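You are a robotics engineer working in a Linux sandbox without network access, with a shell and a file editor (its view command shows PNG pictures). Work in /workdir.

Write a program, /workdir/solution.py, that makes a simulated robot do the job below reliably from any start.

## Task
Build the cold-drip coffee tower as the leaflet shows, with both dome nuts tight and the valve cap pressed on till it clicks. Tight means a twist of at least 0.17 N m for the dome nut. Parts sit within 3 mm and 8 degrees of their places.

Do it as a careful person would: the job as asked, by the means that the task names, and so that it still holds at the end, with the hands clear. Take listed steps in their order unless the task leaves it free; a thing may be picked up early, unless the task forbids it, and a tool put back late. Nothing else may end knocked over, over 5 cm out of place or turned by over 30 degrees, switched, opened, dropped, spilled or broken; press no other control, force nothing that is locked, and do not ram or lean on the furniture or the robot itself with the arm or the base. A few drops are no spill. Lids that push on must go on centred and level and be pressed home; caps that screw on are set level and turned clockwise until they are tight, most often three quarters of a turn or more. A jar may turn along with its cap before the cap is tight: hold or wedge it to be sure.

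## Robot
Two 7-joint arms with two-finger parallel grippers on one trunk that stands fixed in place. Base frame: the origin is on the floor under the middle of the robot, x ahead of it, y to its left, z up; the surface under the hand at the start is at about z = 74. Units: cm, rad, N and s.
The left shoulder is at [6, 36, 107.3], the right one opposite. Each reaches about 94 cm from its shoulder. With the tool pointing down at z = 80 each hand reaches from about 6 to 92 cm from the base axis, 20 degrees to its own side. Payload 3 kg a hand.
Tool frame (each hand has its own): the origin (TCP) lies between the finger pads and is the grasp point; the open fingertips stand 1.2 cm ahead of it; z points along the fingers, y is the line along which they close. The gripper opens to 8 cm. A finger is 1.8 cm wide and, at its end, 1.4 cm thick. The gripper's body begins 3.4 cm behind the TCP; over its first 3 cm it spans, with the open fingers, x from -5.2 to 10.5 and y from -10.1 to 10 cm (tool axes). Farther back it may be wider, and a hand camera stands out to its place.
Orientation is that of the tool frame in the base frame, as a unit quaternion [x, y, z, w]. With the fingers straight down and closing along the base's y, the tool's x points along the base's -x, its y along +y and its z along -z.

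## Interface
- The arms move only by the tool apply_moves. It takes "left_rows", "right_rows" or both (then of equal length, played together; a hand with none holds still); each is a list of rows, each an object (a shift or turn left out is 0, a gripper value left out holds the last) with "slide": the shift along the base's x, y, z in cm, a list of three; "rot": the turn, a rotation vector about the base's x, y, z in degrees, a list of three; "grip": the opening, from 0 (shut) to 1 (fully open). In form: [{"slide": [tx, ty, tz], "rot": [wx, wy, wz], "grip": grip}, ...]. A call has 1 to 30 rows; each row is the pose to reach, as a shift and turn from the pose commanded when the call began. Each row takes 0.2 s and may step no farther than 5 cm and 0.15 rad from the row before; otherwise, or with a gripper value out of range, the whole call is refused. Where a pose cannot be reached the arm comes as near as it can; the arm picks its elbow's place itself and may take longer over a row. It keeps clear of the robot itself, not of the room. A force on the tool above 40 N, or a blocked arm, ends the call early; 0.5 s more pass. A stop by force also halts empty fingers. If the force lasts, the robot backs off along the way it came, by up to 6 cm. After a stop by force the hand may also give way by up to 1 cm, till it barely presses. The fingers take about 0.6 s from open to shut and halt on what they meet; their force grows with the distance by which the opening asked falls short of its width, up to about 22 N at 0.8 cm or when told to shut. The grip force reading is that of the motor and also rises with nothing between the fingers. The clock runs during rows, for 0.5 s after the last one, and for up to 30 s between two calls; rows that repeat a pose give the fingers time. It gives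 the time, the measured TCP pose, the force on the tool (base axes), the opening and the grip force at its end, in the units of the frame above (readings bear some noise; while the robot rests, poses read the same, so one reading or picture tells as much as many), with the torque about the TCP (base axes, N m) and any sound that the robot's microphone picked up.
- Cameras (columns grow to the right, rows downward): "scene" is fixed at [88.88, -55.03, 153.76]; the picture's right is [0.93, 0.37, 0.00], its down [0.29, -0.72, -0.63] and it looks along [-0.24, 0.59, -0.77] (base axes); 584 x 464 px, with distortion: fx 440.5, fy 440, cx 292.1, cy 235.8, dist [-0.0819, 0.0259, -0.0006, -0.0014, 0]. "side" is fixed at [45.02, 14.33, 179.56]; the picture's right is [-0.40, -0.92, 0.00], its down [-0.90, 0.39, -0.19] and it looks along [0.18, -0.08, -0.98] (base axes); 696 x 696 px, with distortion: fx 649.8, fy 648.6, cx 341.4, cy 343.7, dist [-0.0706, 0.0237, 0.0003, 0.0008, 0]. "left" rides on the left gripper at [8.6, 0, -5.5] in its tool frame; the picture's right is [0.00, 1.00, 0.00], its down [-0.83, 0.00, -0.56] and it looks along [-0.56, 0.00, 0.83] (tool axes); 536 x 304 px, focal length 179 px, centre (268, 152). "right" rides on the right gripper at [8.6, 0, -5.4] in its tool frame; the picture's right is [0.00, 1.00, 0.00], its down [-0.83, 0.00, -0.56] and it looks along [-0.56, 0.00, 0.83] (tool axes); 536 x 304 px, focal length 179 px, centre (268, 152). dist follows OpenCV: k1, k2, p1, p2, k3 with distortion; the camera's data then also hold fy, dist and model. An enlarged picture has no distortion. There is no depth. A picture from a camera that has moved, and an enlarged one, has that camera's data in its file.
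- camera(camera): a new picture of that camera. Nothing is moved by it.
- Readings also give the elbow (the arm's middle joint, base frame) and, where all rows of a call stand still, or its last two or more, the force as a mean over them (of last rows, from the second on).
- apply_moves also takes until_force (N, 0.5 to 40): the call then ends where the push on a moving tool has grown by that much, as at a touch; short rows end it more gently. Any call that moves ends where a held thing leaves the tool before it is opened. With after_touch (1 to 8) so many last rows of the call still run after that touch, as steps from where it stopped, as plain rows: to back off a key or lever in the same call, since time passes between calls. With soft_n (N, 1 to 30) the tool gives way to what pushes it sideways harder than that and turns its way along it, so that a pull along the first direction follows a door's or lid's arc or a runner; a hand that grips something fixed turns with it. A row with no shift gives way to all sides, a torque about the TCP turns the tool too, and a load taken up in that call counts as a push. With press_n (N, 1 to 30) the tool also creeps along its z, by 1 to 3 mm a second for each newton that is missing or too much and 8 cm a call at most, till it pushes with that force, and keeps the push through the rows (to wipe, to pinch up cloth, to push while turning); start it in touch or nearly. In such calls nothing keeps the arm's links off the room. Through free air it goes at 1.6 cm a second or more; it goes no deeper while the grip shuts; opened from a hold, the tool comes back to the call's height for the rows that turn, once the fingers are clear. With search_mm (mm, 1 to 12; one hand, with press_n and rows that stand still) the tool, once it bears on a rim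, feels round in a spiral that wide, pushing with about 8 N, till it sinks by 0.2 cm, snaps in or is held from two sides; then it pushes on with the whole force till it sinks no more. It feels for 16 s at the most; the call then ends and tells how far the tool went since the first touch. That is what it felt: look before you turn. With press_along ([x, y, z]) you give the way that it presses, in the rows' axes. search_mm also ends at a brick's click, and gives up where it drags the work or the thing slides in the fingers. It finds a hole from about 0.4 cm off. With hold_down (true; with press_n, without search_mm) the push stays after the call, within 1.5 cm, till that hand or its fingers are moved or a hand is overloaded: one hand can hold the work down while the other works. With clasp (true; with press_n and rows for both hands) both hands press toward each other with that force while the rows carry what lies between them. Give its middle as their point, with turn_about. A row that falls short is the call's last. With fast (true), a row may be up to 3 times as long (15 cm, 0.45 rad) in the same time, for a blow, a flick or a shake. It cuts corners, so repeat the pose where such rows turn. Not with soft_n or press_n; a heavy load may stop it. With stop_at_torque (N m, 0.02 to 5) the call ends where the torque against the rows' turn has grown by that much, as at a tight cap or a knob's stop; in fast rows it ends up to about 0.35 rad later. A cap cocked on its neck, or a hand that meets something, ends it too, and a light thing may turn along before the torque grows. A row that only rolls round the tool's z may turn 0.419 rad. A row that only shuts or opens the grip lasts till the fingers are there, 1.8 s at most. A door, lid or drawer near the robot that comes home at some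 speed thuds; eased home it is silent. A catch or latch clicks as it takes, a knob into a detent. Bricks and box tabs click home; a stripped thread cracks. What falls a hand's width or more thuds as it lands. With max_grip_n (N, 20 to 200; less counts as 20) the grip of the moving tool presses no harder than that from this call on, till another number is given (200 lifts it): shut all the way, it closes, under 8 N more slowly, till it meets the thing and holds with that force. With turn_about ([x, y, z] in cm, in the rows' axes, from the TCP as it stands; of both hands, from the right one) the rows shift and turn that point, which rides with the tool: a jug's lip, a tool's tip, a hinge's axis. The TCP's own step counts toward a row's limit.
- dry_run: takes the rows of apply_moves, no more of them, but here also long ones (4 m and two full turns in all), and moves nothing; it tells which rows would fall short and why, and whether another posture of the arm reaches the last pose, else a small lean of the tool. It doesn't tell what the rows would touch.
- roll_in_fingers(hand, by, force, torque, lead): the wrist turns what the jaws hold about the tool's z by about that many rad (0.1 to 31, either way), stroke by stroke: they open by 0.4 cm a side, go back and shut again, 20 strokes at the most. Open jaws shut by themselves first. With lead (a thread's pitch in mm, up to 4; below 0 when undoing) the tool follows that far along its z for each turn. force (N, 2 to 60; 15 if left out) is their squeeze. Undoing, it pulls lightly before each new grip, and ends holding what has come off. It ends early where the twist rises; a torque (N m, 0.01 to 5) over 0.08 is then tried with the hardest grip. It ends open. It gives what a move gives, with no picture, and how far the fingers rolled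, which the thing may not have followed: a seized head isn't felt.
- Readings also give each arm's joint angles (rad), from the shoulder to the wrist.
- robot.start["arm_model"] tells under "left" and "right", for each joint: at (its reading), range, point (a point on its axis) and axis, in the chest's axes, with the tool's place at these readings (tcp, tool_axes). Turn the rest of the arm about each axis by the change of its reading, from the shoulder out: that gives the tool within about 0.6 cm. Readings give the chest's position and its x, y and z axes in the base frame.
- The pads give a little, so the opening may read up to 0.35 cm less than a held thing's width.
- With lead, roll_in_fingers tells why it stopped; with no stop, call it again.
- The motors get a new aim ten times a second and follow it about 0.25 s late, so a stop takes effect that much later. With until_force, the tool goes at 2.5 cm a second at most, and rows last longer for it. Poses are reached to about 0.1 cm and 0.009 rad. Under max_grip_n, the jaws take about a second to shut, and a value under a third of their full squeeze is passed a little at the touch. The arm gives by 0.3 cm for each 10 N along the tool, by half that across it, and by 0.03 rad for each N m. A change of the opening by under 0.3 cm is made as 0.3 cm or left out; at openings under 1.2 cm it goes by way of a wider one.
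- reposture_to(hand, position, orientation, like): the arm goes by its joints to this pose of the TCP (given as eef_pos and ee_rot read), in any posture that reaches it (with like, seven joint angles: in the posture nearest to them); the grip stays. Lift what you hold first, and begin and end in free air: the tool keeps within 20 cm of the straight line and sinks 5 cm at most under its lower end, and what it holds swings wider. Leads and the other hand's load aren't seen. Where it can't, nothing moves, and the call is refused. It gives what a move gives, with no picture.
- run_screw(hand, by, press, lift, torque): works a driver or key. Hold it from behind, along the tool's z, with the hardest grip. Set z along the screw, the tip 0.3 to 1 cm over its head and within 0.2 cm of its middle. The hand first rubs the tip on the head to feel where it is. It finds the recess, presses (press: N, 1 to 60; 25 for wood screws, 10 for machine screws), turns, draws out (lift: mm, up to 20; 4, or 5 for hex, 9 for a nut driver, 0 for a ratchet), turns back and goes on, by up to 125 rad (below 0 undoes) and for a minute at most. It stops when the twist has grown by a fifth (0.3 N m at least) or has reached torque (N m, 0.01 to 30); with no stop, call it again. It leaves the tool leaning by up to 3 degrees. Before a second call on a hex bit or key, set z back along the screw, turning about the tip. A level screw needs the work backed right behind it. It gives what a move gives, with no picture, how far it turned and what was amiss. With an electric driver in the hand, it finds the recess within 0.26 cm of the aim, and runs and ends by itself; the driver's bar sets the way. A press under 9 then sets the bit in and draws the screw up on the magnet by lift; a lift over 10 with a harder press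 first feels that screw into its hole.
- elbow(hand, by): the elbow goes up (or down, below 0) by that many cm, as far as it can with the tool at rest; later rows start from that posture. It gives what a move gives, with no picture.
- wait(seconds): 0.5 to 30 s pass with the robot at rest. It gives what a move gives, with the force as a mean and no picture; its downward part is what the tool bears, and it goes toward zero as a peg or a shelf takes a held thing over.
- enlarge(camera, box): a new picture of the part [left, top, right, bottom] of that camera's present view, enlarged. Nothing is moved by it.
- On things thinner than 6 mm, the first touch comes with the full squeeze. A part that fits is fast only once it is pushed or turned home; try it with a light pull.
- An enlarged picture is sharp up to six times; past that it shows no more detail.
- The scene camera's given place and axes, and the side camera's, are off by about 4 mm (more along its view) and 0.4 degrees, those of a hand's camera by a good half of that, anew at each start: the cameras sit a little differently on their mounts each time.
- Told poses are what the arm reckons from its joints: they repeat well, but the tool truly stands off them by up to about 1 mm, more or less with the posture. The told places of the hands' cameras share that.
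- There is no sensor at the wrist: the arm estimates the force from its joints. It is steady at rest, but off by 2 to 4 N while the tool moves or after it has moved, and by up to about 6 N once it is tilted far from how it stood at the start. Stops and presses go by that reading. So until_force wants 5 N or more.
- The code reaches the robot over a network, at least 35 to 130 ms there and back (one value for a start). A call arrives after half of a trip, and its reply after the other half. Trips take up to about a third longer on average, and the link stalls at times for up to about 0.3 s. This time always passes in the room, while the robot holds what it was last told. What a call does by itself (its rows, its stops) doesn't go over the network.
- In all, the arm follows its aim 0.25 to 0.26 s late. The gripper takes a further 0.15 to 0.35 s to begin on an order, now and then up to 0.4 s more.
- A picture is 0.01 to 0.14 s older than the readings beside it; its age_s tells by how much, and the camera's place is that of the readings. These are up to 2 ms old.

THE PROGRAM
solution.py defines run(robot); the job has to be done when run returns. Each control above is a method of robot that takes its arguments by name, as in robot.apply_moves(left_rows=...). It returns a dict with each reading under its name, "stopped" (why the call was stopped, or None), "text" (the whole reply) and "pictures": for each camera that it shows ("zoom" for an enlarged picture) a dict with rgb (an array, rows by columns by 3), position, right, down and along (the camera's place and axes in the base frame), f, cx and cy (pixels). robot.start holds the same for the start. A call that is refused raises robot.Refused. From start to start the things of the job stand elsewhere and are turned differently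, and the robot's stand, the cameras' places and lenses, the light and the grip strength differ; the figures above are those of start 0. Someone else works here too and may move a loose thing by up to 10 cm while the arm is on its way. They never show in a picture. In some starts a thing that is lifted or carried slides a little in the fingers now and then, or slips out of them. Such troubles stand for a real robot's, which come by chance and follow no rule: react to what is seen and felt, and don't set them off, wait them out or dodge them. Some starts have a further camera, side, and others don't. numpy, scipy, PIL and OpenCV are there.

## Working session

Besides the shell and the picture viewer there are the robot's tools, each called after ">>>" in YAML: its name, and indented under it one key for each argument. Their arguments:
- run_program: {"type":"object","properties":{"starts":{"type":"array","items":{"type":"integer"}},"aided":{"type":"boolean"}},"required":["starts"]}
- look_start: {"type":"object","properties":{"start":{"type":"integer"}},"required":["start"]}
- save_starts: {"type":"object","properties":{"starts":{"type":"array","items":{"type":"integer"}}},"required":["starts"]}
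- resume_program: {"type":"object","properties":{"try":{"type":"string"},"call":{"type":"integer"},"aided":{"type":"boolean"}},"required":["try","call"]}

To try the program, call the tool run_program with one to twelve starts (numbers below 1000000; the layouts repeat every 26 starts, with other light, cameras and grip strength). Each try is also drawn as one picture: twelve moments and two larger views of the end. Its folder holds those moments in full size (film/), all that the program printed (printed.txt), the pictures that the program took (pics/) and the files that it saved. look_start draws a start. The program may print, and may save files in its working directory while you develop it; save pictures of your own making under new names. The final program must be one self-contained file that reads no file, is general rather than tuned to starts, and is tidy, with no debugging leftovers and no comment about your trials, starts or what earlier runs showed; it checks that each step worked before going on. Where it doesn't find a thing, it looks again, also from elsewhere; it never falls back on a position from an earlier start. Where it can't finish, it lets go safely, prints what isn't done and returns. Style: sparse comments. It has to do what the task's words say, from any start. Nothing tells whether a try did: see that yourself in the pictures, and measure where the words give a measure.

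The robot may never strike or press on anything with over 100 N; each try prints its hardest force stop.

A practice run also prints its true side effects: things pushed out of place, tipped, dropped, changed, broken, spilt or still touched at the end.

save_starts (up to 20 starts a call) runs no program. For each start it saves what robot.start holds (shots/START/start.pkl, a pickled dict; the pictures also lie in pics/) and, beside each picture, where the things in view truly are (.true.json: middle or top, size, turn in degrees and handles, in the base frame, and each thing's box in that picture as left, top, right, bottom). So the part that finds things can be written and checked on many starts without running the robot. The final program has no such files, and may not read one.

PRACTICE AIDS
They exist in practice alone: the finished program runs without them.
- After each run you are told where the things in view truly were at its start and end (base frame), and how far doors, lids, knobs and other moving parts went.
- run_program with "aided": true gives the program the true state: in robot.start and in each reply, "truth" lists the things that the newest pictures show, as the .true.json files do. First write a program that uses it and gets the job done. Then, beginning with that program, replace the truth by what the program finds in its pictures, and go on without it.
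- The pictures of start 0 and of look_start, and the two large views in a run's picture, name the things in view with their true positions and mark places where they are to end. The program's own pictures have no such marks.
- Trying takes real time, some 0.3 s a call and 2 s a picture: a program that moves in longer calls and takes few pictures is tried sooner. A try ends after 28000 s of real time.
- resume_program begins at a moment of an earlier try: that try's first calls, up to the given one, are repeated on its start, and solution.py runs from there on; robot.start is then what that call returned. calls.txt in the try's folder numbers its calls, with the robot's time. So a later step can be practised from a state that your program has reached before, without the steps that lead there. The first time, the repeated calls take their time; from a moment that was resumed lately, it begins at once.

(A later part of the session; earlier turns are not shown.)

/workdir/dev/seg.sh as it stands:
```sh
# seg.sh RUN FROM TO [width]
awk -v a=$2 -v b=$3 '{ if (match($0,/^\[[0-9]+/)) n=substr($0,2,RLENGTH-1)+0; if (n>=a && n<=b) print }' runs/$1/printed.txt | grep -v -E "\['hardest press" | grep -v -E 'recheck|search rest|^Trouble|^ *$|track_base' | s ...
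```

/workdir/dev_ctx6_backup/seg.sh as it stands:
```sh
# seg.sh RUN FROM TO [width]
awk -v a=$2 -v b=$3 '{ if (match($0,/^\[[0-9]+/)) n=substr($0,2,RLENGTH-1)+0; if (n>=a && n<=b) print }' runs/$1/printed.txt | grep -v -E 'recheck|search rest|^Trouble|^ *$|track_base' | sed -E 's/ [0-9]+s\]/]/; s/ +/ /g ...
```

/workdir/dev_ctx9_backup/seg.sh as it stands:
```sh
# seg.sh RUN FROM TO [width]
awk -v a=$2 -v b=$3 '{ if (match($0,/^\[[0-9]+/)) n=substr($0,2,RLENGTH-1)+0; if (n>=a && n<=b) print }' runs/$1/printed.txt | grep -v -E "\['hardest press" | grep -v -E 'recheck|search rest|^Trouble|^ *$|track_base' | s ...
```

```bash
cd /workdir && ls runs/031_start86/pics | grep png | sort -n | tr '\n' ' ' | cut -c1-1500; echo; ls runs/031_start86/ runs/031_start86/film; cat dev/mont.py | head -30
```

```text
719_zoom.png 721_left.png 722_right.png 723_zoom.png 724_zoom.png 726_zoom.png 727_zoom.png 735_zoom.png 755_left.png 756_zoom.png 757_zoom.png 758_zoom.png 759_zoom.png 760_right.png 761_zoom.png 762_zoom.png 763_zoom.png 764_zoom.png 766_left.png 767_zoom.png 768_zoom.png 769_zoom.png 770_zoom.png 771_right.png 772_zoom.png 773_zoom.png 774_zoom.png 775_zoom.png 777_left.png 778_zoom.png 779_zoom.png 780_zoom.png 781_zoom.png 782_right.png 783_zoom.png 784_zoom.png 785_zoom.png 786_zoom.png 788_left.png 789_zoom.png 790_zoom.png 791_zoom.png 792_zoom.png 793_right.png 794_zoom.png 795_zoom.png 796_zoom.png 797_zoom.png 803_zoom.png 804_zoom.png 809_zoom.png 810_zoom.png 819_zoom.png 820_zoom.png 826_zoom.png 827_zoom.png 843_left.png 844_zoom.png 845_zoom.png 846_zoom.png 847_zoom.png 848_right.png 849_zoom.png 850_zoom.png 851_zoom.png 852_zoom.png 854_left.png 855_zoom.png 856_zoom.png 857_zoom.png 858_zoom.png 859_right.png 860_zoom.png 861_zoom.png 862_zoom.png 863_zoom.png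 865_left.png 866_zoom.png 867_zoom.png 868_zoom.png 869_zoom.png 870_right.png 871_zoom.png 872_zoom.png 873_zoom.png 874_zoom.png 876_left.png 877_zoom.png 878_zoom.png 879_zoom.png 880_zoom.png 881_right.png 882_zoom.png 883_zoom.png 884_zoom.png 885_zoom.png 892_zoom.png 893_zoom.png 898_zoom.png 899_zoom.png 903_zoom.png 904_zoom.png 914_zoom.png 915_zoom.png 922_zoom.png 923_zoom.png 933_zoom.png 935_zoom.png 942_scene.png 955_left.png 956_zoom.png 957_zoom.png 958_zoom.png 959_zoom.png 960_righ

runs/031_start86/:
calls.txt
film
film.png
log.pkl
pics
printed.txt
solution.py

runs/031_start86/film:
00_1028s.png
01_1085s.png
02_1085s.png
03_1144s.png
04_1205s.png
05_1205s.png
06_1270s.png
07_1270s.png
08_1299s.png
09_1373s.png
10_1373s.png
11_1391s.png
import sys,glob,cv2,numpy as np,os
def mont(files,out,cols=3,w=None):
    ims=[]
    for f in files:
        im=cv2.imread(f) if isinstance(f,str) else f
        if w: im=cv2.resize(im,(w,int(im.shape[0]*w/im.shape[1])),interpolation=cv2.INTER_AREA)
        if isinstance(f,str): cv2.putText(im,os.path.basename(f)[:-4][:40],(3,14),0,0.5,(0,255,255),1)
        ims.append(im)
    H=max(i.shape[0] for i in ims); W=max(i.shape[1] for i in ims)
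    rows=(len(ims)+cols-1)//cols
    o=np.zeros((rows*H,cols*W,3),np.uint8)
    for k,i in enumerate(ims): o[k//cols*H:k//cols*H+i.shape[0],k%cols*W:k%cols*W+i.shape[1]]=i
    cv2.imwrite(out,o)
if __name__=='__main__':
    out=sys.argv[1]; cols=int(sys.argv[2]); w=int(sys.argv[3])
    mont(sys.argv[4:],out,cols,w or None)
```

```bash
cd /workdir && P=runs/031_start86/pics; python3 dev/mont.py v/a.png 4 400 $P/914_zoom.png $P/915_zoom.png $P/922_zoom.png $P/923_zoom.png $P/933_zoom.png $P/935_zoom.png $P/942_scene.png runs/031_start86/film/08_1299s.png runs/031_start86/film/09_1373s.png runs/031_start86/film/11_1391s.png; ls $P | grep png | sort -n | tail -52 | tr '\n' ' '; cat dev/x_twist.py
```

```text
915_zoom.png 922_zoom.png 923_zoom.png 933_zoom.png 935_zoom.png 942_scene.png 955_left.png 956_zoom.png 957_zoom.png 958_zoom.png 959_zoom.png 960_right.png 961_zoom.png 962_zoom.png 963_zoom.png 964_zoom.png 966_left.png 967_zoom.png 968_zoom.png 969_zoom.png 970_zoom.png 971_right.png 972_zoom.png 973_zoom.png 974_zoom.png 975_zoom.png 977_left.png 978_zoom.png 979_zoom.png 980_zoom.png 981_zoom.png 982_right.png 983_zoom.png 984_zoom.png 985_zoom.png 986_zoom.png 988_left.png 989_zoom.png 990_zoom.png 991_zoom.png 992_zoom.png 993_right.png 994_zoom.png 995_zoom.png 996_zoom.png 997_zoom.png 1003_zoom.png 1004_zoom.png 1007_zoom.png 1008_zoom.png 1017_zoom.png 1018_zoom.png 
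@_wrap(Rig, 'play')
def _(old, self, paths, opening=None, **o):
    r = old(self, paths, opening, **o); f = _sys._getframe(2); h = next(iter(paths))
    while f and f.f_code.co_name != 'tighten': f = f.f_back
    if f and opening is None:
        t = self.now['text']; T = self.call('camera', camera='scene').get('truth') or []
        _log('  JAWS tot %.0f' % f.f_locals['total'], r, 'z', self.now[h + '_eef_pos'][2], 'F', self.now[h + '_wrist_force'], 'Tz', self.now[h + '_torque'][2], 'w', self.width(h), [t['yaw'] for t in T if 'post' in t['name'] and t['centre'][0] > 75 or 'shelf' in t['name']])
    return r
```

View /workdir/v/a.png

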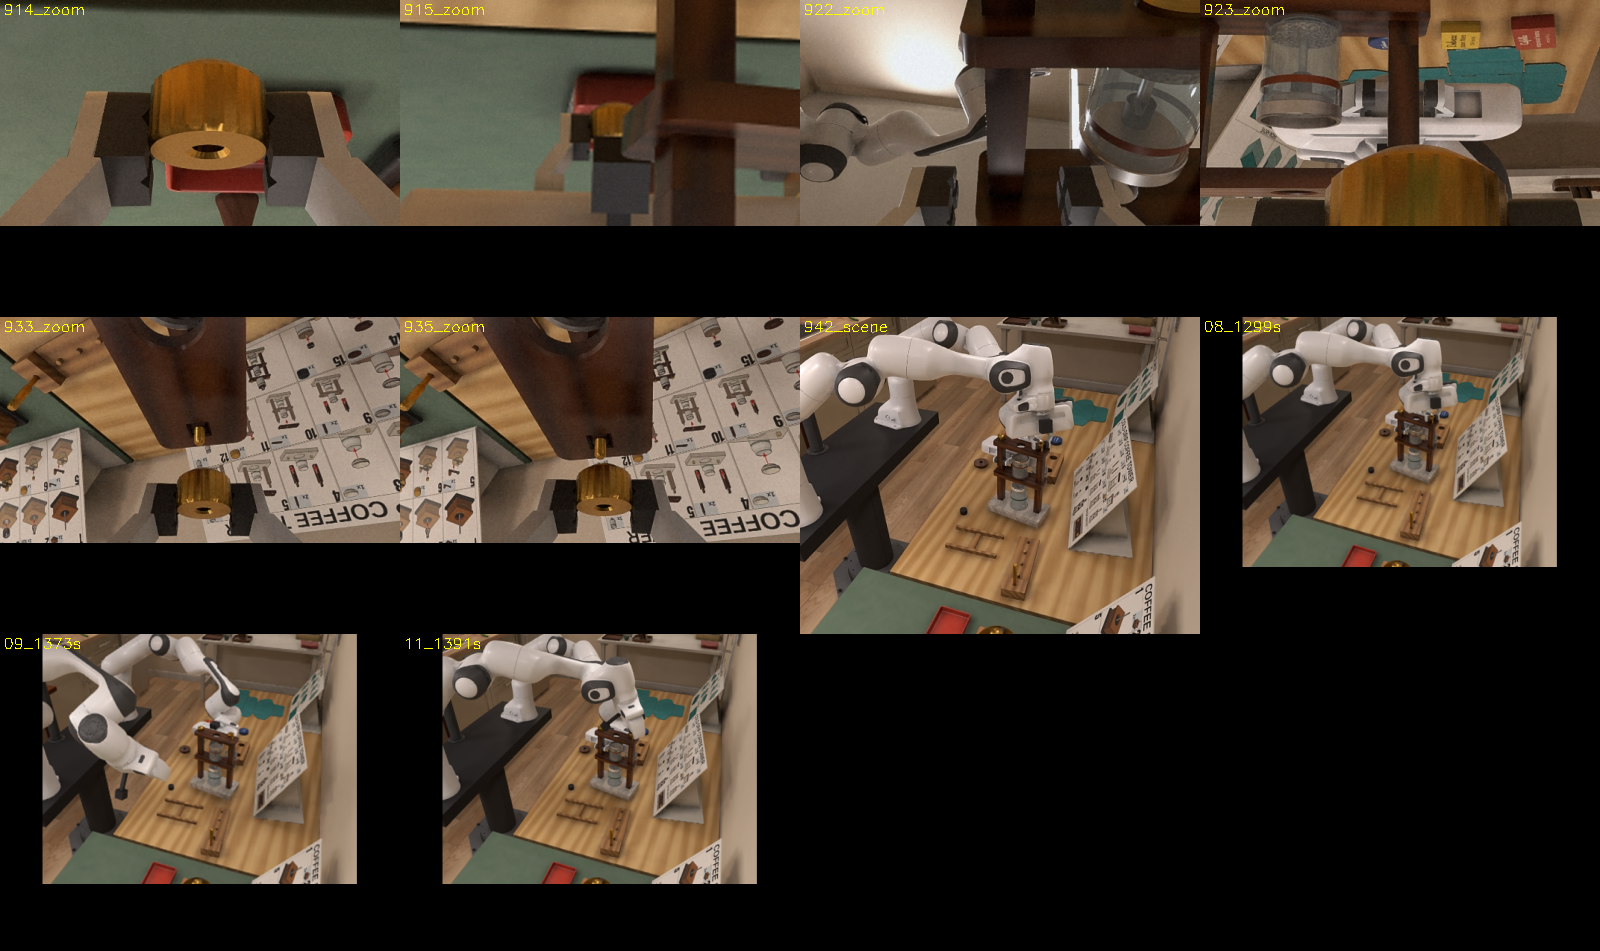

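```bash
cd /workdir && sh dev/seg.sh 031_start86 660 862 200 | grep -v "feel \|track " | head -60; cat dev/p8_world.py
```

```text
[674] lean frame v2 share 0.76 moved [-0.02 0.04 -0.04] turn [-0.13 0.03 0.02] 
[674] lean no [75,75,75,36,34] ERR [0.09 0.19 -0.08] tilt 0.1/0 yaw 1.0
[674] awkward [('nut',9.2)]
[674] STEP 12 nut real 11
[683] pick nut [58.74 -7.11 74.86] tilt 0 right cost 9.2 lean 10/10 hold [0. 0. 1.78] to [81.81 -11.35 100.12]
[685] refit nut v1 merit 1.46 share 0.76 moved [-0. 0.04 0. ] 
[694] apply_moves ['stopped in row 5 (right hand): the held thing left the tool; the commanded pose is now the measured one']
[694] TROUBLE ('stopped in row 5 (right hand): the held thing left the tool; the commanded pose is now the measured one',) do_step>screw_on>pick>move>play
[751] search nut [(1.34,[59.0,-7.3,74.9],0),(0.7,[41.2,-46.7,74.9],0)]
[753] lean frame v2 share 0.76 moved [-0.02 0.02 -0.03] turn [-0.06 0.01 0.11] 
[753] lean no [75,75,75,36,34] ERR [0.09 0.09 -0.08] tilt 0.1/0 yaw 0.0
[753] awkward [('nut',9.2)]
[753] STEP 12 nut real 95
[753] pick nut [59. -7.34 74.86] tilt 0 right cost 9.5 lean 15/15 hold [0. 0. 1.78] to [81.81 -11.35 100.12]
[759] refit nut v2 merit 1.45 share 0.77 moved [0.02 0.05 0. ] 
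[768] held nut shares [([63],63,3)] slid(tool) [0. 0. 0.03] swung [-0.01 0.04 -0. ] w 2.43 v2 
[782] apply_moves ['heard: thud','stopped in row 4 (right hand): the held thing left the tool; the commanded pose is now the measured one']
[782] TROUBLE ('stopped in row 4 (right hand): the held thing left the tool; the commanded pose is now the measured one',) do_step>screw_on>insert>travel>move>play
[838] search nut [(1.01,[68.9,-44.4,74.9],0),(0.63,[65.6,36.5,74.9],0)]
[838] search nut fallen [(1.36,[68.5,-44.3,74.9],0),(1.32,[68.5,-44.3,74.9],0)]
[840] lean frame v2 share 0.76 moved [0. 0. -0.03] turn [-0.09 0.02 -0.01] 
[840] lean no [75,75,75,37,35] ERR [0.09 0.09 -0.08] tilt 0.1/0 yaw 0.0
[840] awkward [('nut',9.5)]
[840] STEP 12 nut real 190
[840] pick nut [68.46 -44.25 74.86] tilt 0 right cost 9.6 lean 15/15 hold [0. 0. 1.78] to [81.81 -11.35 100.12]
[846] refit nut v2 merit 1.26 share 0.57 moved [0.2 -0.61 0. ] 
[851] refit nut v2 merit 1.28 share 0.60 moved [0.01 0.05 0. ] 
[862] held nut shares [([35],35,3)] slid(tool) [-0.02 0. -0.09] swung [0. -0. 0.] w 2.40 v2 


# ---------------------------------------------------------------- keeping track of things

SURVEY = (((46, 40), (46, -8)), ((46, 8), (46, -42)), ((66, 4), (66, -40)), ((66, 40), (66, -4)))
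SURVEY_SHIFTS = np.array([(0, 0), (-6, 6), (-3, -6)])
KIT = ('base', 'full rack', 'leaflet', 'shelf', 'shelf', 'rest', 'holder', 'tank', 'glass', 'flask', 'lid', 'funnel',
       'sieve', 'filter', 'cap', 'nut', 'nut')


class World:
    """What is known of the table, and the moves that keep clear of it."""

    def __init__(self, robot):
        self.rig = Rig(robot)
        self.tower, self.loose, self.fixtures, self.missing = [], [], [], []
        self.clutter, self.area, self.before, self.held, self.grasped = None, None, None, {}, None

    def bodies(self, *but):
        return [body for body in self.tower + self.loose + self.fixtures if body not in but]

    def round_about(self, *but):
        """All that may hide a thing."""
        return self.bodies(*but) + self.in_hands()

    def scene(self, hand, *but):
        idle = other(hand)
        balls = self.rig.arms[idle].all_balls(self.rig.joints(idle), self.rig.width(idle))
        return Scene(self.bodies(*but), balls, self.clutter)

    def travel(self, hand, goal, opening=None):
        rig, balls = self.rig, hand_balls(max(opening or 0, self.rig.width(hand)))
        if hand in self.held:
            part, hold = self.held[hand]
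            balls = np.vstack([balls, np.insert(part.at(inverse(hold)).skin(), 3, 0, 1)])
        for T in rig.arms[hand].route(rig.joints(hand), rig.tool(hand), goal, self.scene(hand), balls):
            rig.move(hand, T, opening, 3.0 if hand in self.held else 4.5)

    def park(self, hand):
        rig, arm = self.rig, self.rig.arms[hand]
        if not rig.parked(hand) or rig.width(hand) < 7.5:
            self.travel(hand, arm.home, 8.0)
        if np.abs(rig.joints(hand) - arm.home_joints).max() > 0.15:
            rig.reposture(hand)

    def photograph(self, shift):
        """Views of the whole table, by hand."""
        rig, views = self.rig, {hand: [] for hand in HANDS}
        z = max([112] + [body.T[2, 3] + body.height + 6 for body in self.tower])
        rig.move_both({hand: lifted(rig.tool(hand), z) for hand in HANDS})
        for spots in SURVEY:
            rig.move_both({hand: pose(np.r_[spot + shift, z], DOWN) for hand, spot in zip(HANDS, spots)})
            for hand in HANDS:
                views[hand].append(rig.panorama(hand))
        rig.move_both({hand: lifted(rig.arms[hand].home, z) for hand in HANDS})
        for hand in HANDS:
            self.park(hand)
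        return views

    def calibrate(self, hand, base, wide):
        rig, close = self.rig, []
        near, far = (vantages(rig.arms[hand], base.centre, distance, self.scene(hand), 3) for distance in (27, 41))
        for T in near + far[::-1]:
            self.travel(hand, T)
            close.append(rig.look(hand, base.skin()))
        self.park(hand)
        close.append(rig.look(hand, base.skin()))
        mount, quality = calibrate(base.at(base.T), close + wide, self.bodies(base))
        if len(close) < 4 or quality < 0.45:
            raise Trouble(f'the {hand} camera could not be calibrated')
        rig.mounts[hand] = mount
        for view in wide:
            view.T = view.told @ mount

    def find(self, views):
        """Looks for the missing things. Of those that were seen before, the surest is taken first."""
        def locate(body):
            return Survey(views, self.bodies(), self.before).locate(body)

        guesses = {body: locate(body) for body in self.missing if body.T is not None}
        for body in sorted(self.missing, key=lambda body: -guesses[body].worth if guesses.get(body) else 0):
            seen = guesses.get(body)
            if body.T is None or seen and any(together(seen, part, 2.5) for part in self.loose):
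                seen = locate(body)
            if seen:
                self.missing.remove(body)
                body.T, body.origin, body.worth = seen.T, seen.T, seen.worth
                if body.kind == 'full rack':
                    self.fixtures.append(Body('rack', body.T))
                    self.loose += [Body(kind, body.T @ pose((x, 0, z))) for kind, x, z in RACKED]
                else:
                    group = self.tower if body.kind == 'base' else self.loose if body.kind in GRIPS else self.fixtures
                    group.append(body)

    def take_stock(self, views):
        self.tower, self.loose, self.fixtures, self.missing = [], [], [], [Body(kind) for kind in KIT]
        self.find(views)
        if not self.tower:
            raise Trouble('the base is not to be seen')

    def recheck(self, views):
        """Fits all things anew. Parts that no longer show as well as they did count as missing."""
        for body in [self.tower[0]] + [body for body in self.fixtures if body.kind in ('holder', 'rack')]:
            seen = body.at(body.T)
            if refit(seen, views, self.bodies(body)) < 0.4:
                seen = Survey(views, self.bodies(body, *self.tower * (body.kind == 'base'))).locate(body) or body
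            if body.kind != 'base':
                body.T = seen.T
            elif np.abs(seen.skin() - body.skin()).max() > 0.5:
                self.move_tower(seen.T @ pose(R=spin(Z, 180 * (seen.T[:, 0] @ body.T[:, 0] < 0))))
        for part in [part for part in self.loose if part.worth]:
            seen = part.at(part.T)
            if part.worth < np.inf and refit(seen, views, self.bodies(part)) > min(part.worth - 0.1, 0.85):
                part.T = seen.T
            else:
                self.loose.remove(part)
                self.missing.append(part)

    def survey(self, first=0):
        """Looks over the table, and again from elsewhere while a part is missing."""
        for shift in np.roll(SURVEY_SHIFTS, -first, 0):
            by_hand = self.photograph(shift)
            views = by_hand['left'] + by_hand['right']
            if self.area is None:
                self.take_stock(views)
                for hand in HANDS:
                    self.calibrate(hand, self.tower[0], by_hand[hand])
                self.take_stock(views)
                feet = np.vstack([body.skin() for body in self.bodies() if body.kind != 'leaflet'])
                self.area = cv2.convexHull(np.float32(feet[:, :2]))
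            else:
                self.recheck(views)
                self.find(views)
            self.clutter = clutter_map(views, self.bodies())
            if all(body.kind in ('rest', 'holder', 'leaflet') for body in self.missing):
                self.before = self.before or Survey(views, [body.at(body.T) for body in self.bodies()])
                break
        for view in self.before.views if self.before else ():
            view.cache.clear()

    def track_base(self, hand):
        """Follows the base with all that stands on it, if the camera has it in view."""
        base = self.tower[0]
        if self.rig.sees(hand, base.skin()):
            seen, view, others = base.at(base.T), self.rig.look(hand, base.skin()), self.round_about(base)
            share = fit(seen, [view], others, motions_at(base.centre, [0.7 * Z], [0.2 * X, 0.2 * Y]), 0.5)
            if share > 0.3:
                self.move_tower(seen.T)
            elif share < 0.2 and len(view.edges(base, others, 0.3)[0]) > 100:
                raise Trouble('the base is no longer where it was')

    def move_tower(self, T):
        move = T @ inverse(self.tower[0].T)
        for body in self.tower:
            body.T = move @ body.T

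    def in_hands(self):
        return [part.at(self.rig.tool(hand) @ inverse(hold)) for hand, (part, hold) in self.held.items()]

    def track(self, members, views):
        """Fits members of the tower, which may lean and turn a little in their seats."""
        for body in members:
            turns = [] if body.kind == 'base' else [0.8 * X, 0.8 * Y]
            turns += [] if body.kind in ROUND else [(1.5 if body.kind == 'upper post' else 0.7) * Z]
            seen = body.at(body.T)
            motions = motions_at(body.T[:3, 3], turns, [0.1 * X, 0.1 * Y])
            guesses = leanings(body) if body is self.tower[-1] else []
            if best_fit(seen, guesses, views, self.round_about(body), motions, 0.3) > 0.25:
                body.T = seen.T

    def track_held(self, hand, views):
        """Fits the part in the fingers. It stays square between the pads, but may slide and swing there."""
        (part, hold), tool = self.held[hand], self.rig.tool(hand)
        if self.rig.width(hand) < GRIPS[part.kind].width - 0.75:
            raise Trouble(f'the {part.kind} has slid down to its narrow end')
        across, closing, along = tool[:3, :3].T
        down, large = closing * closing[2] - Z, part.radius > 2
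        motions = motions_at(tool[:3, 3], [(2 if large else 0.7) * closing, 0.25 * across],
                             [0.3 * down, 0.06 * across, 0.06 * along])
        sunk, side, swing = ((0, 0.6, 1.2, -0.6, 1.9), (0, 0.6, -0.6), (0, 8, -8, 17, -17, 28, -28, 42, -42))
        likely = product(sunk[:3], side[:1], swing[:3 if large else 1])
        unlikely = product(sunk, side, swing) if large else product(sunk[:2], side[:1], swing)
        for slips in (list(likely)[1:], list(unlikely)[1:]):
            part.T = tool @ inverse(hold)
            guesses = [shifted(turned(part.T, spin(closing, swing), tool[:3, 3]), sunk * down + side * np.cross(closing, down))
                       for sunk, side, swing in slips] + [tool @ inverse(self.grasped)]
            handicaps = [0.15 if side or swing else 0.1 for _, side, swing in slips] + [0.01]
            share = best_fit(part, guesses, views, self.bodies(), motions, 0.35, handicaps)
            if share > part.fair_share - 0.08:
                break
        if share < 0.2:
            raise Trouble(f'the {part.kind} is not seen in the fingers')
        self.held[hand] = part, inverse(part.T) @ tool


def leanings(body):
    """The poses into which a part may tip in its seat: only the needle has much play."""
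    upright = pose(body.T[:3, 3] + 1.5 * (body.T[:3, 2] - Z))
    return tipped(upright, ((3.3, 6), (6.5, 10))) if body.kind == 'needle' else []
```

```bash
cd /workdir && cat dev/p4_find.py
```

```text
# ---------------------------------------------------------------- finding things

CELL = 0.4
WORKTOP = (34, 106, -56, 58)
# The ways in which things are first looked for: roll, pitch and height over the table.
UPRIGHT = ((0, 0, 0),)
VESSEL_RESTS = ((0, 0, 0.4), (0, 55, 0), (0, 90, 0))
POST_RESTS = ((0, 0, 0), (0, 0, 1.0), (0, 0, 2.8))
USUAL_RESTS = {'glass': VESSEL_RESTS, 'tank': VESSEL_RESTS, 'lower post': POST_RESTS, 'upper post': POST_RESTS,
               'leaflet': ((0, -60, 0),), 'shelf': ((0, 0, 0), (0, 0, 1.4), (0, 8, 0), (20, 0, 0))}
# The pitches at which round and long parts can lie on the bare table.
LYING = {'glass': (55, 90), 'tank': (55, 90), 'needle': (88,), 'filter': (0, 112), 'lower post': (0, 90), 'upper post': (0, 90)}
# The least merit with which a thing counts as found, where that is not the usual.
FAIR_MERIT = {'shelf': 0.5, 'rest': 0.5, 'holder': 0.5, 'glass': 0.55, 'nut': 0.8, 'cap': 0.8}


class Stack:
    """What several views show on level planes over a part of the table: materials and edges,
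    less those that were there from the start."""
    MARGIN = 80

    def __init__(self, survey, box):
        self.views, self.covers, self.cache = survey.views, [view.cover(survey.known) for view in survey.views], {}
        self.corner = np.array([box[0], box[2]], float)
        self.shape = int((box[1] - box[0]) / CELL), int((box[3] - box[2]) / CELL)
        self.before = survey.before and Stack(Survey(survey.before.views, survey.before.known + survey.known), box)

    def level(self, view, image, z, outside=0):
        plane = view.T[:3, :3].T @ np.array([CELL * Y, CELL * X, np.r_[self.corner, z] - view.eye]).T
        to_pixels = np.vstack([view.f * plane[:2] + np.outer(view.centre, plane[2]), plane[2]])
        return cv2.warpPerspective(image, to_pixels, self.shape[::-1], borderValue=outside,
                                   flags=cv2.WARP_INVERSE_MAP | cv2.INTER_LINEAR)

    def layer(self, tone, z):
        if (tone, z) not in self.cache:
            total, count = 0, np.zeros(self.shape, np.float32)
            for view, cover in zip(self.views, self.covers):
                seen = cv2.erode(np.uint8(self.level(view, cover, z, 999) < z - 0.1), None)
                if tone == 'edge':
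                    down, across = np.gradient(self.level(view, view.smooth(2.0), z) / LEVELS, axis=(0, 1))
                    value = np.sum(np.square(down + 1j * across), 2)
                    value /= np.abs(value) + 0.07 ** 2
                else:
                    value = self.level(view, view.tone(tone), z) / np.float32(255)
                total, count = total + value * seen, count + seen
            self.cache[tone, z] = np.pad(total / np.maximum(count, 1.2), self.MARGIN)
            if self.before:
                self.cache[tone, z] -= self.before.layer(tone, z)
                self.before.cache.clear()
        return self.cache[tone, z]

    def match(self, T, marks):
        """For every shift over the table, how well all that marks a thing shows."""
        total = 0
        for tone, share, points, weights in marks:
            if tone == 'edge':
                weights = np.square(weights @ T[:2, :3].T @ (1, -1j)) / len(weights)
            score = 0
            for (x, y, z), weight in zip(carry(T, points).tolist(), weights.tolist()):
                i, j = self.MARGIN + round(x / CELL), self.MARGIN + round(y / CELL)
                score += weight * self.layer(tone, round(2 * z) / 2)[i:i + self.shape[0], j:j + self.shape[1]]
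            total += share * np.sqrt(np.maximum(score.real, 0))
        return np.square(total / sum(mark[1] for mark in marks))


def marks_of(kind):
    """A thing's upper edges, and points just inside and outside it that should and should not have its colour."""
    marks = []
    for s in SHAPES[kind]:
        if s.tone and s.edges:
            share = np.sqrt((s.a + s.b) * max(s.z1 - s.z0, 2.0)).item()
            xy, normal = (part[::2 if s.r == s.a else 1] for part in s.rim(2.0))
            zs = np.arange(s.z1 - min(0.25, (s.z1 - s.z0) / 2), s.z0, -2.5)
            inset = 0.05 if s.tone in RINGS else min(0.45, 0.6 * s.a)
            points = np.array([[*p, z] for offset in (-inset, 0.8) for p in xy + offset * normal for z in zs])
            marks.append((s.tone, share, points, np.repeat([2, -2], len(points) // 2) / len(points)))
            if s.a > 2 and not s.clear:
                xy, normal = np.hstack([rim.rim(2.0) for rim in (s,) + s.holes])
                marks.append(('edge', 2 * share, np.insert(xy, 2, s.z1, 1), np.insert(normal, 2, 0, 1)))
    total = sum(share for _, share, _, _ in marks)
    return [(tone, share / total, points, weights) for tone, share, points, weights in marks]


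def marks_from_above(body):
    """The same for a thing in any pose, from the edges that it shows from above."""
    points, out, tones, outline = body.edges(body.centre + 99 * Z, 0.8)
    points, out, stride = carry(inverse(body.T), points), unit(out * (1, 1, 0)) @ body.T[:3, :3], len(points) // 40 + 1
    marks = [('edge', 1.0, points[::stride], out[::stride])]
    for tone in sorted(set(tones[outline]) - {''}):
        k = np.flatnonzero(outline & (tones == tone))[::stride]
        marks.append((tone, len(k) * stride / outline.sum(), np.vstack([points[k] + way * out[k] for way in (-0.4, 0.6)]),
                      np.repeat([1, -1], len(k)) / len(k)))
    return marks


def resting(kind, rest, yaw):
    """The thing at rest on the table, with its middle over the origin."""
    roll, pitch, lift = rest
    body = Body(kind, pose(R=spin(Z, yaw) @ spin(Y, pitch) @ spin(X, roll)))
    lowest = min(body.hull(s)[:, 2].min() for s in body.solids if s.tone)
    return body.at(shifted(body.T, np.r_[-body.centre[:2], TABLE + lift - lowest]))


def fallen_rests(kind):
    """The ways in which a thing may lie after a fall: on the table, on other things or against them."""
    if kind == 'shelf':
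        return list(product((0, 12, 25, 50, 90), (0, 8, -8, 17, -17), (0, 1.4, 2.8)))
    pitches = np.linspace(1, 179, 19 if Body(kind).height > 10 else 9)
    return list(product((0,), pitches, (0, 1.0, 2.0, 3.2)))


def candidates(kind, stack, fallen):
    found, long = [], Body(kind).height > 10
    for rest in fallen_rests(kind) if fallen else USUAL_RESTS.get(kind, UPRIGHT):
        if kind == 'leaflet':
            yaws = np.arange(-24, 25, 3)
        elif kind in ROUND:
            yaws = np.arange(0, 360, 8 if long else 15) if 5 < rest[1] < 175 else [0]
        else:
            yaws = np.arange(0, 360 if any(rest[:2]) or 'rack' in kind else 180, 6)
        level = resting(kind, rest, 0)
        poses, marks = pose(R=spin(Z, yaws)) @ level.T, marks_of(kind)
        if fallen and not level.solids[-1].clear:
            marks = marks_from_above(level) + (marks if long and rest[1] < 45 else [])
        scores = np.array([stack.match(T, marks) for T in poses])
        best = scores.max(0)
        for i, j in np.argwhere((best == cv2.dilate(best, np.ones((9, 9)))) & (best > 0.06)):
            found.append((best[i, j], shifted(poses[scores[:, i, j].argmax()], [*stack.corner + CELL * np.array([i, j]), 0])))
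    found.sort(key=lambda pair: -pair[0])
    chosen = []
    for score, T in found[:400]:
        near = [body for body in chosen if np.linalg.norm((body.centre - Body(kind, T).centre)[:2]) < 2.5]
        if score > 0.4 * found[0][0] and len(near) < 8 and len(chosen) < (40 if fallen else 7):
            chosen.append(Body(kind, T))
    return chosen


def freedom(body, rough=1.0):
    """The motions that a thing on the table may need, to come from a guess to its true pose."""
    along, square = body.T[:3, 2], body.kind not in ROUND
    tilt, level = angle(along, Z), unit(np.cross(along, Z) + 1e-6 * X)
    if body.kind == 'shelf':
        turns, rise = [5 * Z, 6 * body.T[:3, 0], 3 * body.T[:3, 1]], 0.6
    elif tilt < 0.01 or body.kind == 'leaflet':
        turns, rise = [(1.5 if 'post' in body.kind else 4) * Z] * square, 0.4 * (body.kind in VESSELS)
    else:
        turns, rise = [4 * level, 8 * Z if 20 < tilt < 160 else 4 * np.cross(level, along)] + [8 * along] * square, 0.3
    return motions_at(body.centre, rough * np.array(turns), rough * np.array([0.5 * X, 0.5 * Y, rise * Z]))


def merit(body, views, others):
    """How well the pictures bear the body out, by its edges and its colours: about 1 where it truly is."""
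    edges, colours, ring = [], [], [0.0]
    for view in views:
        scale = view.scale(body.centre)
        points, uv, normal, tones, outline = view.edges(body, others, 0.3)
        slopes = view.slopes(uv, normal, 8, 1.4 if scale > 25 else 0.9)
        edges += list(nearest_edges(slopes, np.zeros(len(uv)), np.full(len(uv), max(0.07 * scale, 1.0)))[1])
        for tone in set(tones) - {''}:
            if tone in RINGS:
                ring.append(np.mean(sample(view.tone(tone), (uv - 0.2 * scale * normal)[tones == tone])) / 255)
            else:
                inside, outside = (sample(view.tone(tone), uv + way * scale * normal) / 255 for way in (-0.3, 0.3))
                colours += list((inside - outside)[outline & (tones == tone)])
    if not colours:
        return 0.0
    seen = min(1.0, len(edges) / len(body.edges(views[0].eye, 0.3)[0]))
    ringed = min(1.0, 0.3 + 3 * max(ring)) if body.ringed else 1.0
    return seen * ringed * (np.mean(edges) + 0.7 * np.mean(colours))


def grounded(body, others):
    """The pose of a tilted part, laid on the table where it nearly lies so and touches nothing else."""
    T, tilt = body.T, angle(body.T[:3, 2], Z)
    if body.kind == 'shelf':
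        T = turned(T, spin(T[:3, 0], 180 * (tilt > 90)), body.centre)
    elif tilt > 0.01 and body.kind in GRIPS:
        pitch = min(LYING.get(body.kind, (0, 90, 180)), key=lambda pitch: abs(pitch - tilt))
        points = body.skin()
        if abs(pitch - tilt) < (14 if body.radius > 2 else 35) and points[:, 2].min() < TABLE + 0.7 and all(
                other.distance(points).min() > 0.3 for other in others):
            T = turned(T, spin(unit(np.cross(Z, T[:3, 2])), pitch - tilt), body.centre)
            roll = np.degrees(np.arctan2(T[2, 1], T[2, 0])) * (pitch == 90 and body.kind not in ROUND)
            T = shifted(T @ pose(R=spin(Z, (roll + 45) % 90 - 45)), -Z)
    return shifted(T, max(TABLE - body.at(T).skin()[:, 2].min(), 0) * Z * (body.kind in GRIPS))


def nearest_views(body, views):
    return sorted((view for view in views if view.shows(view.project(body.centre), -20 * body.radius)),
                  key=lambda view: np.linalg.norm(view.eye - body.centre))[:4]


def refit(body, views, others, rough=1.0):
    """Fits a thing on the table to the nearest views that show it, and gives its merit."""
    near = nearest_views(body, views)
    for reach in (0.5, 0.3):
        fit(body, near, others, freedom(body, rough), reach)
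    worth = merit(body, [view for view in near if not view.slack.any()], others)
    body.T = grounded(body, others)
    return worth


def is_borne(body, others):
    """Whether the table and the other things could keep the body as it lies."""
    points = body.skin()
    gaps = np.min([points[:, 2] - TABLE] + [0.7 * other.distance(points) for other in others], 0)
    feet = np.float32(points[gaps < 0.35, :2])
    return len(feet) > 0 and gaps.min() > -0.4 and cv2.pointPolygonTest(cv2.convexHull(feet), body.centre[:2], True) > -1.2


def variants(body):
    """Poses that look much like this one."""
    along, level = body.T[:3, 2], unit(np.cross(body.T[:3, 2], Z) + 1e-6 * X)
    if body.kind == 'shelf':
        return [shifted(turned(body.T, spin(body.T[:3, 0], roll), body.centre), rise * Z)
                for roll in (0, 15, -15, 40, -40, 70, -70) for rise in (0, 1.2, -1.2)]
    if body.radius < 2:
        return [shifted(resting(body.kind, (0, pitch, 0), yaw).T, body.centre * (1, 1, 0) + lift * Z)
                for lift in (0, max(body.centre[2] - TABLE - 1.1, 0)) for pitch, yaw in product((90,), range(0, 360, 30))]
    slides = (0, 0.1, -0.1, 0.2, -0.2) + (0.5, -0.5) * (body.kind == 'needle')
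    return [shifted(turned(body.T, spin(level, flip) @ spin(along, roll), body.centre), slide * body.height * along)
            for flip, slide, roll in product((0, 180) if along[2] < 0.7 else (0,), slides,
                                             (0,) if body.kind in ROUND else (0, 30, -30))]


def tipped(T, leans):
    """An upright part's pose, and the same tipped to all sides by these angles, each with the number of sides."""
    return [turned(T, spin(spin(Z, way) @ X, lean), carry(T, 1.5 * Z))
            for lean, ways in ((0, 1),) + leans for way in np.arange(ways) * 360 / ways]


@dataclass
class Survey:
    """Views of the whole table with the things that are known in them, and the same from the start."""
    views: list
    known: list
    before: 'Survey' = None

    def shows(self, body):
        return merit(body, nearest_views(body, self.views), self.known)

    def judge(self, body):
        """Fits a guess and gives its merit, less where it is unlikely to lie so or is mimicked by the background."""
        worth = refit(body, self.views, self.known)
        if any(other.distance(body.centre) < min(0.3, body.width - 0.9) for other in self.known):
            return 0.0
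        if body.kind not in GRIPS or worth < 0.4:
            return worth
        on_rest = body.kind == 'shelf' and body.T[2, 2] > 0.9 and body.centre[2] < TABLE + 2.6
        worth -= 0.2 * (not on_rest and not is_borne(body, self.known)) + 0.12 * (body.T[2, 2] < -0.7)
        lengthwise = 2 * body.radius * body.T[:3, 0 if body.kind == 'shelf' else 2]
        if body.radius > 5 and abs(lengthwise[2]) < 5:
            worth -= max(0.3, *(self.shows(body.at(shifted(body.T, way * lengthwise))) for way in (1, -1))) - 0.3
        if self.before and not any(old.kind == body.kind and together(old, body, 2.0) for old in self.before.known):
            worth -= 1.5 * max(self.before.shows(body) - 0.25, 0)
        return worth

    def ranked(self, bodies, found=()):
        for body in bodies:
            body.worth = self.judge(body)
        return sorted([*found, *bodies], key=lambda body: -body.worth)

    def search(self, kind, box=WORKTOP, fallen=False):
        """Poses of a thing that is none of the known ones, the likeliest first, each with its merit as its worth."""
        found = self.ranked(candidates(kind, Stack(self, box), fallen))
        for count in (3, 1) if fallen else (1,) * (kind in VESSELS):
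            found = self.ranked([body.at(T) for body in found[:count] for T in variants(body)], found)
        return found

    def locate(self, lost):
        """Looks for a thing as things usually lie, where it was last, fallen near there, and fallen anywhere."""
        fair, boxes = FAIR_MERIT.get(lost.kind, 0.62), [(WORKTOP, 0.15)]
        found = [(body.worth, body) for body in replace(self, before=None).search(lost.kind)[:1]]
        if lost.T is not None:
            poses = [lost.T] + tipped(lost.origin, ((7, 6), (15, 12), (24, 18)) * (lost.height > 10))
            found += [(body.worth, body) for body in self.ranked([lost.at(T) for T in poses])]
            x, y = lost.centre[:2]
            boxes.insert(0, ((x - 18, x + 18, y - 18, y + 18), 0.45))
        for box, enough in boxes if lost.kind in GRIPS else ():
            if all(body.worth < fair + enough for _, body in found):
                found += [(body.worth - 0.1, body) for body in self.search(lost.kind, box, True)[:1]]
        return max((pair for pair in found if pair[1].worth > fair), key=lambda pair: pair[0], default=(0, None))[1]


def clutter_map(views, known):
    """For each cell of the table, the distance to the nearest thing on it that is not known."""
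    stack, inner = Stack(Survey(views, []), WORKTOP), slice(Stack.MARGIN, -Stack.MARGIN)
    cells = np.insert(stack.corner + CELL * np.moveaxis(np.indices(stack.shape), 0, -1), 2, TABLE + 0.5, -1)
    marked = (stack.layer('table', TABLE + 0.5) < 0.15) | (np.abs(stack.layer('edge', TABLE + 1.5)) > 0.55)
    marked = marked[inner, inner].copy()
    for body in known:
        if body.kind != 'shelf':
            marked &= body.distance(cells) > 1.5 + 0.25 * body.height
    marked = cv2.morphologyEx(np.uint8(marked), cv2.MORPH_OPEN, np.ones((2, 2)))
    return CELL * cv2.distanceTransform(1 - marked, cv2.DIST_L2, 3)
```

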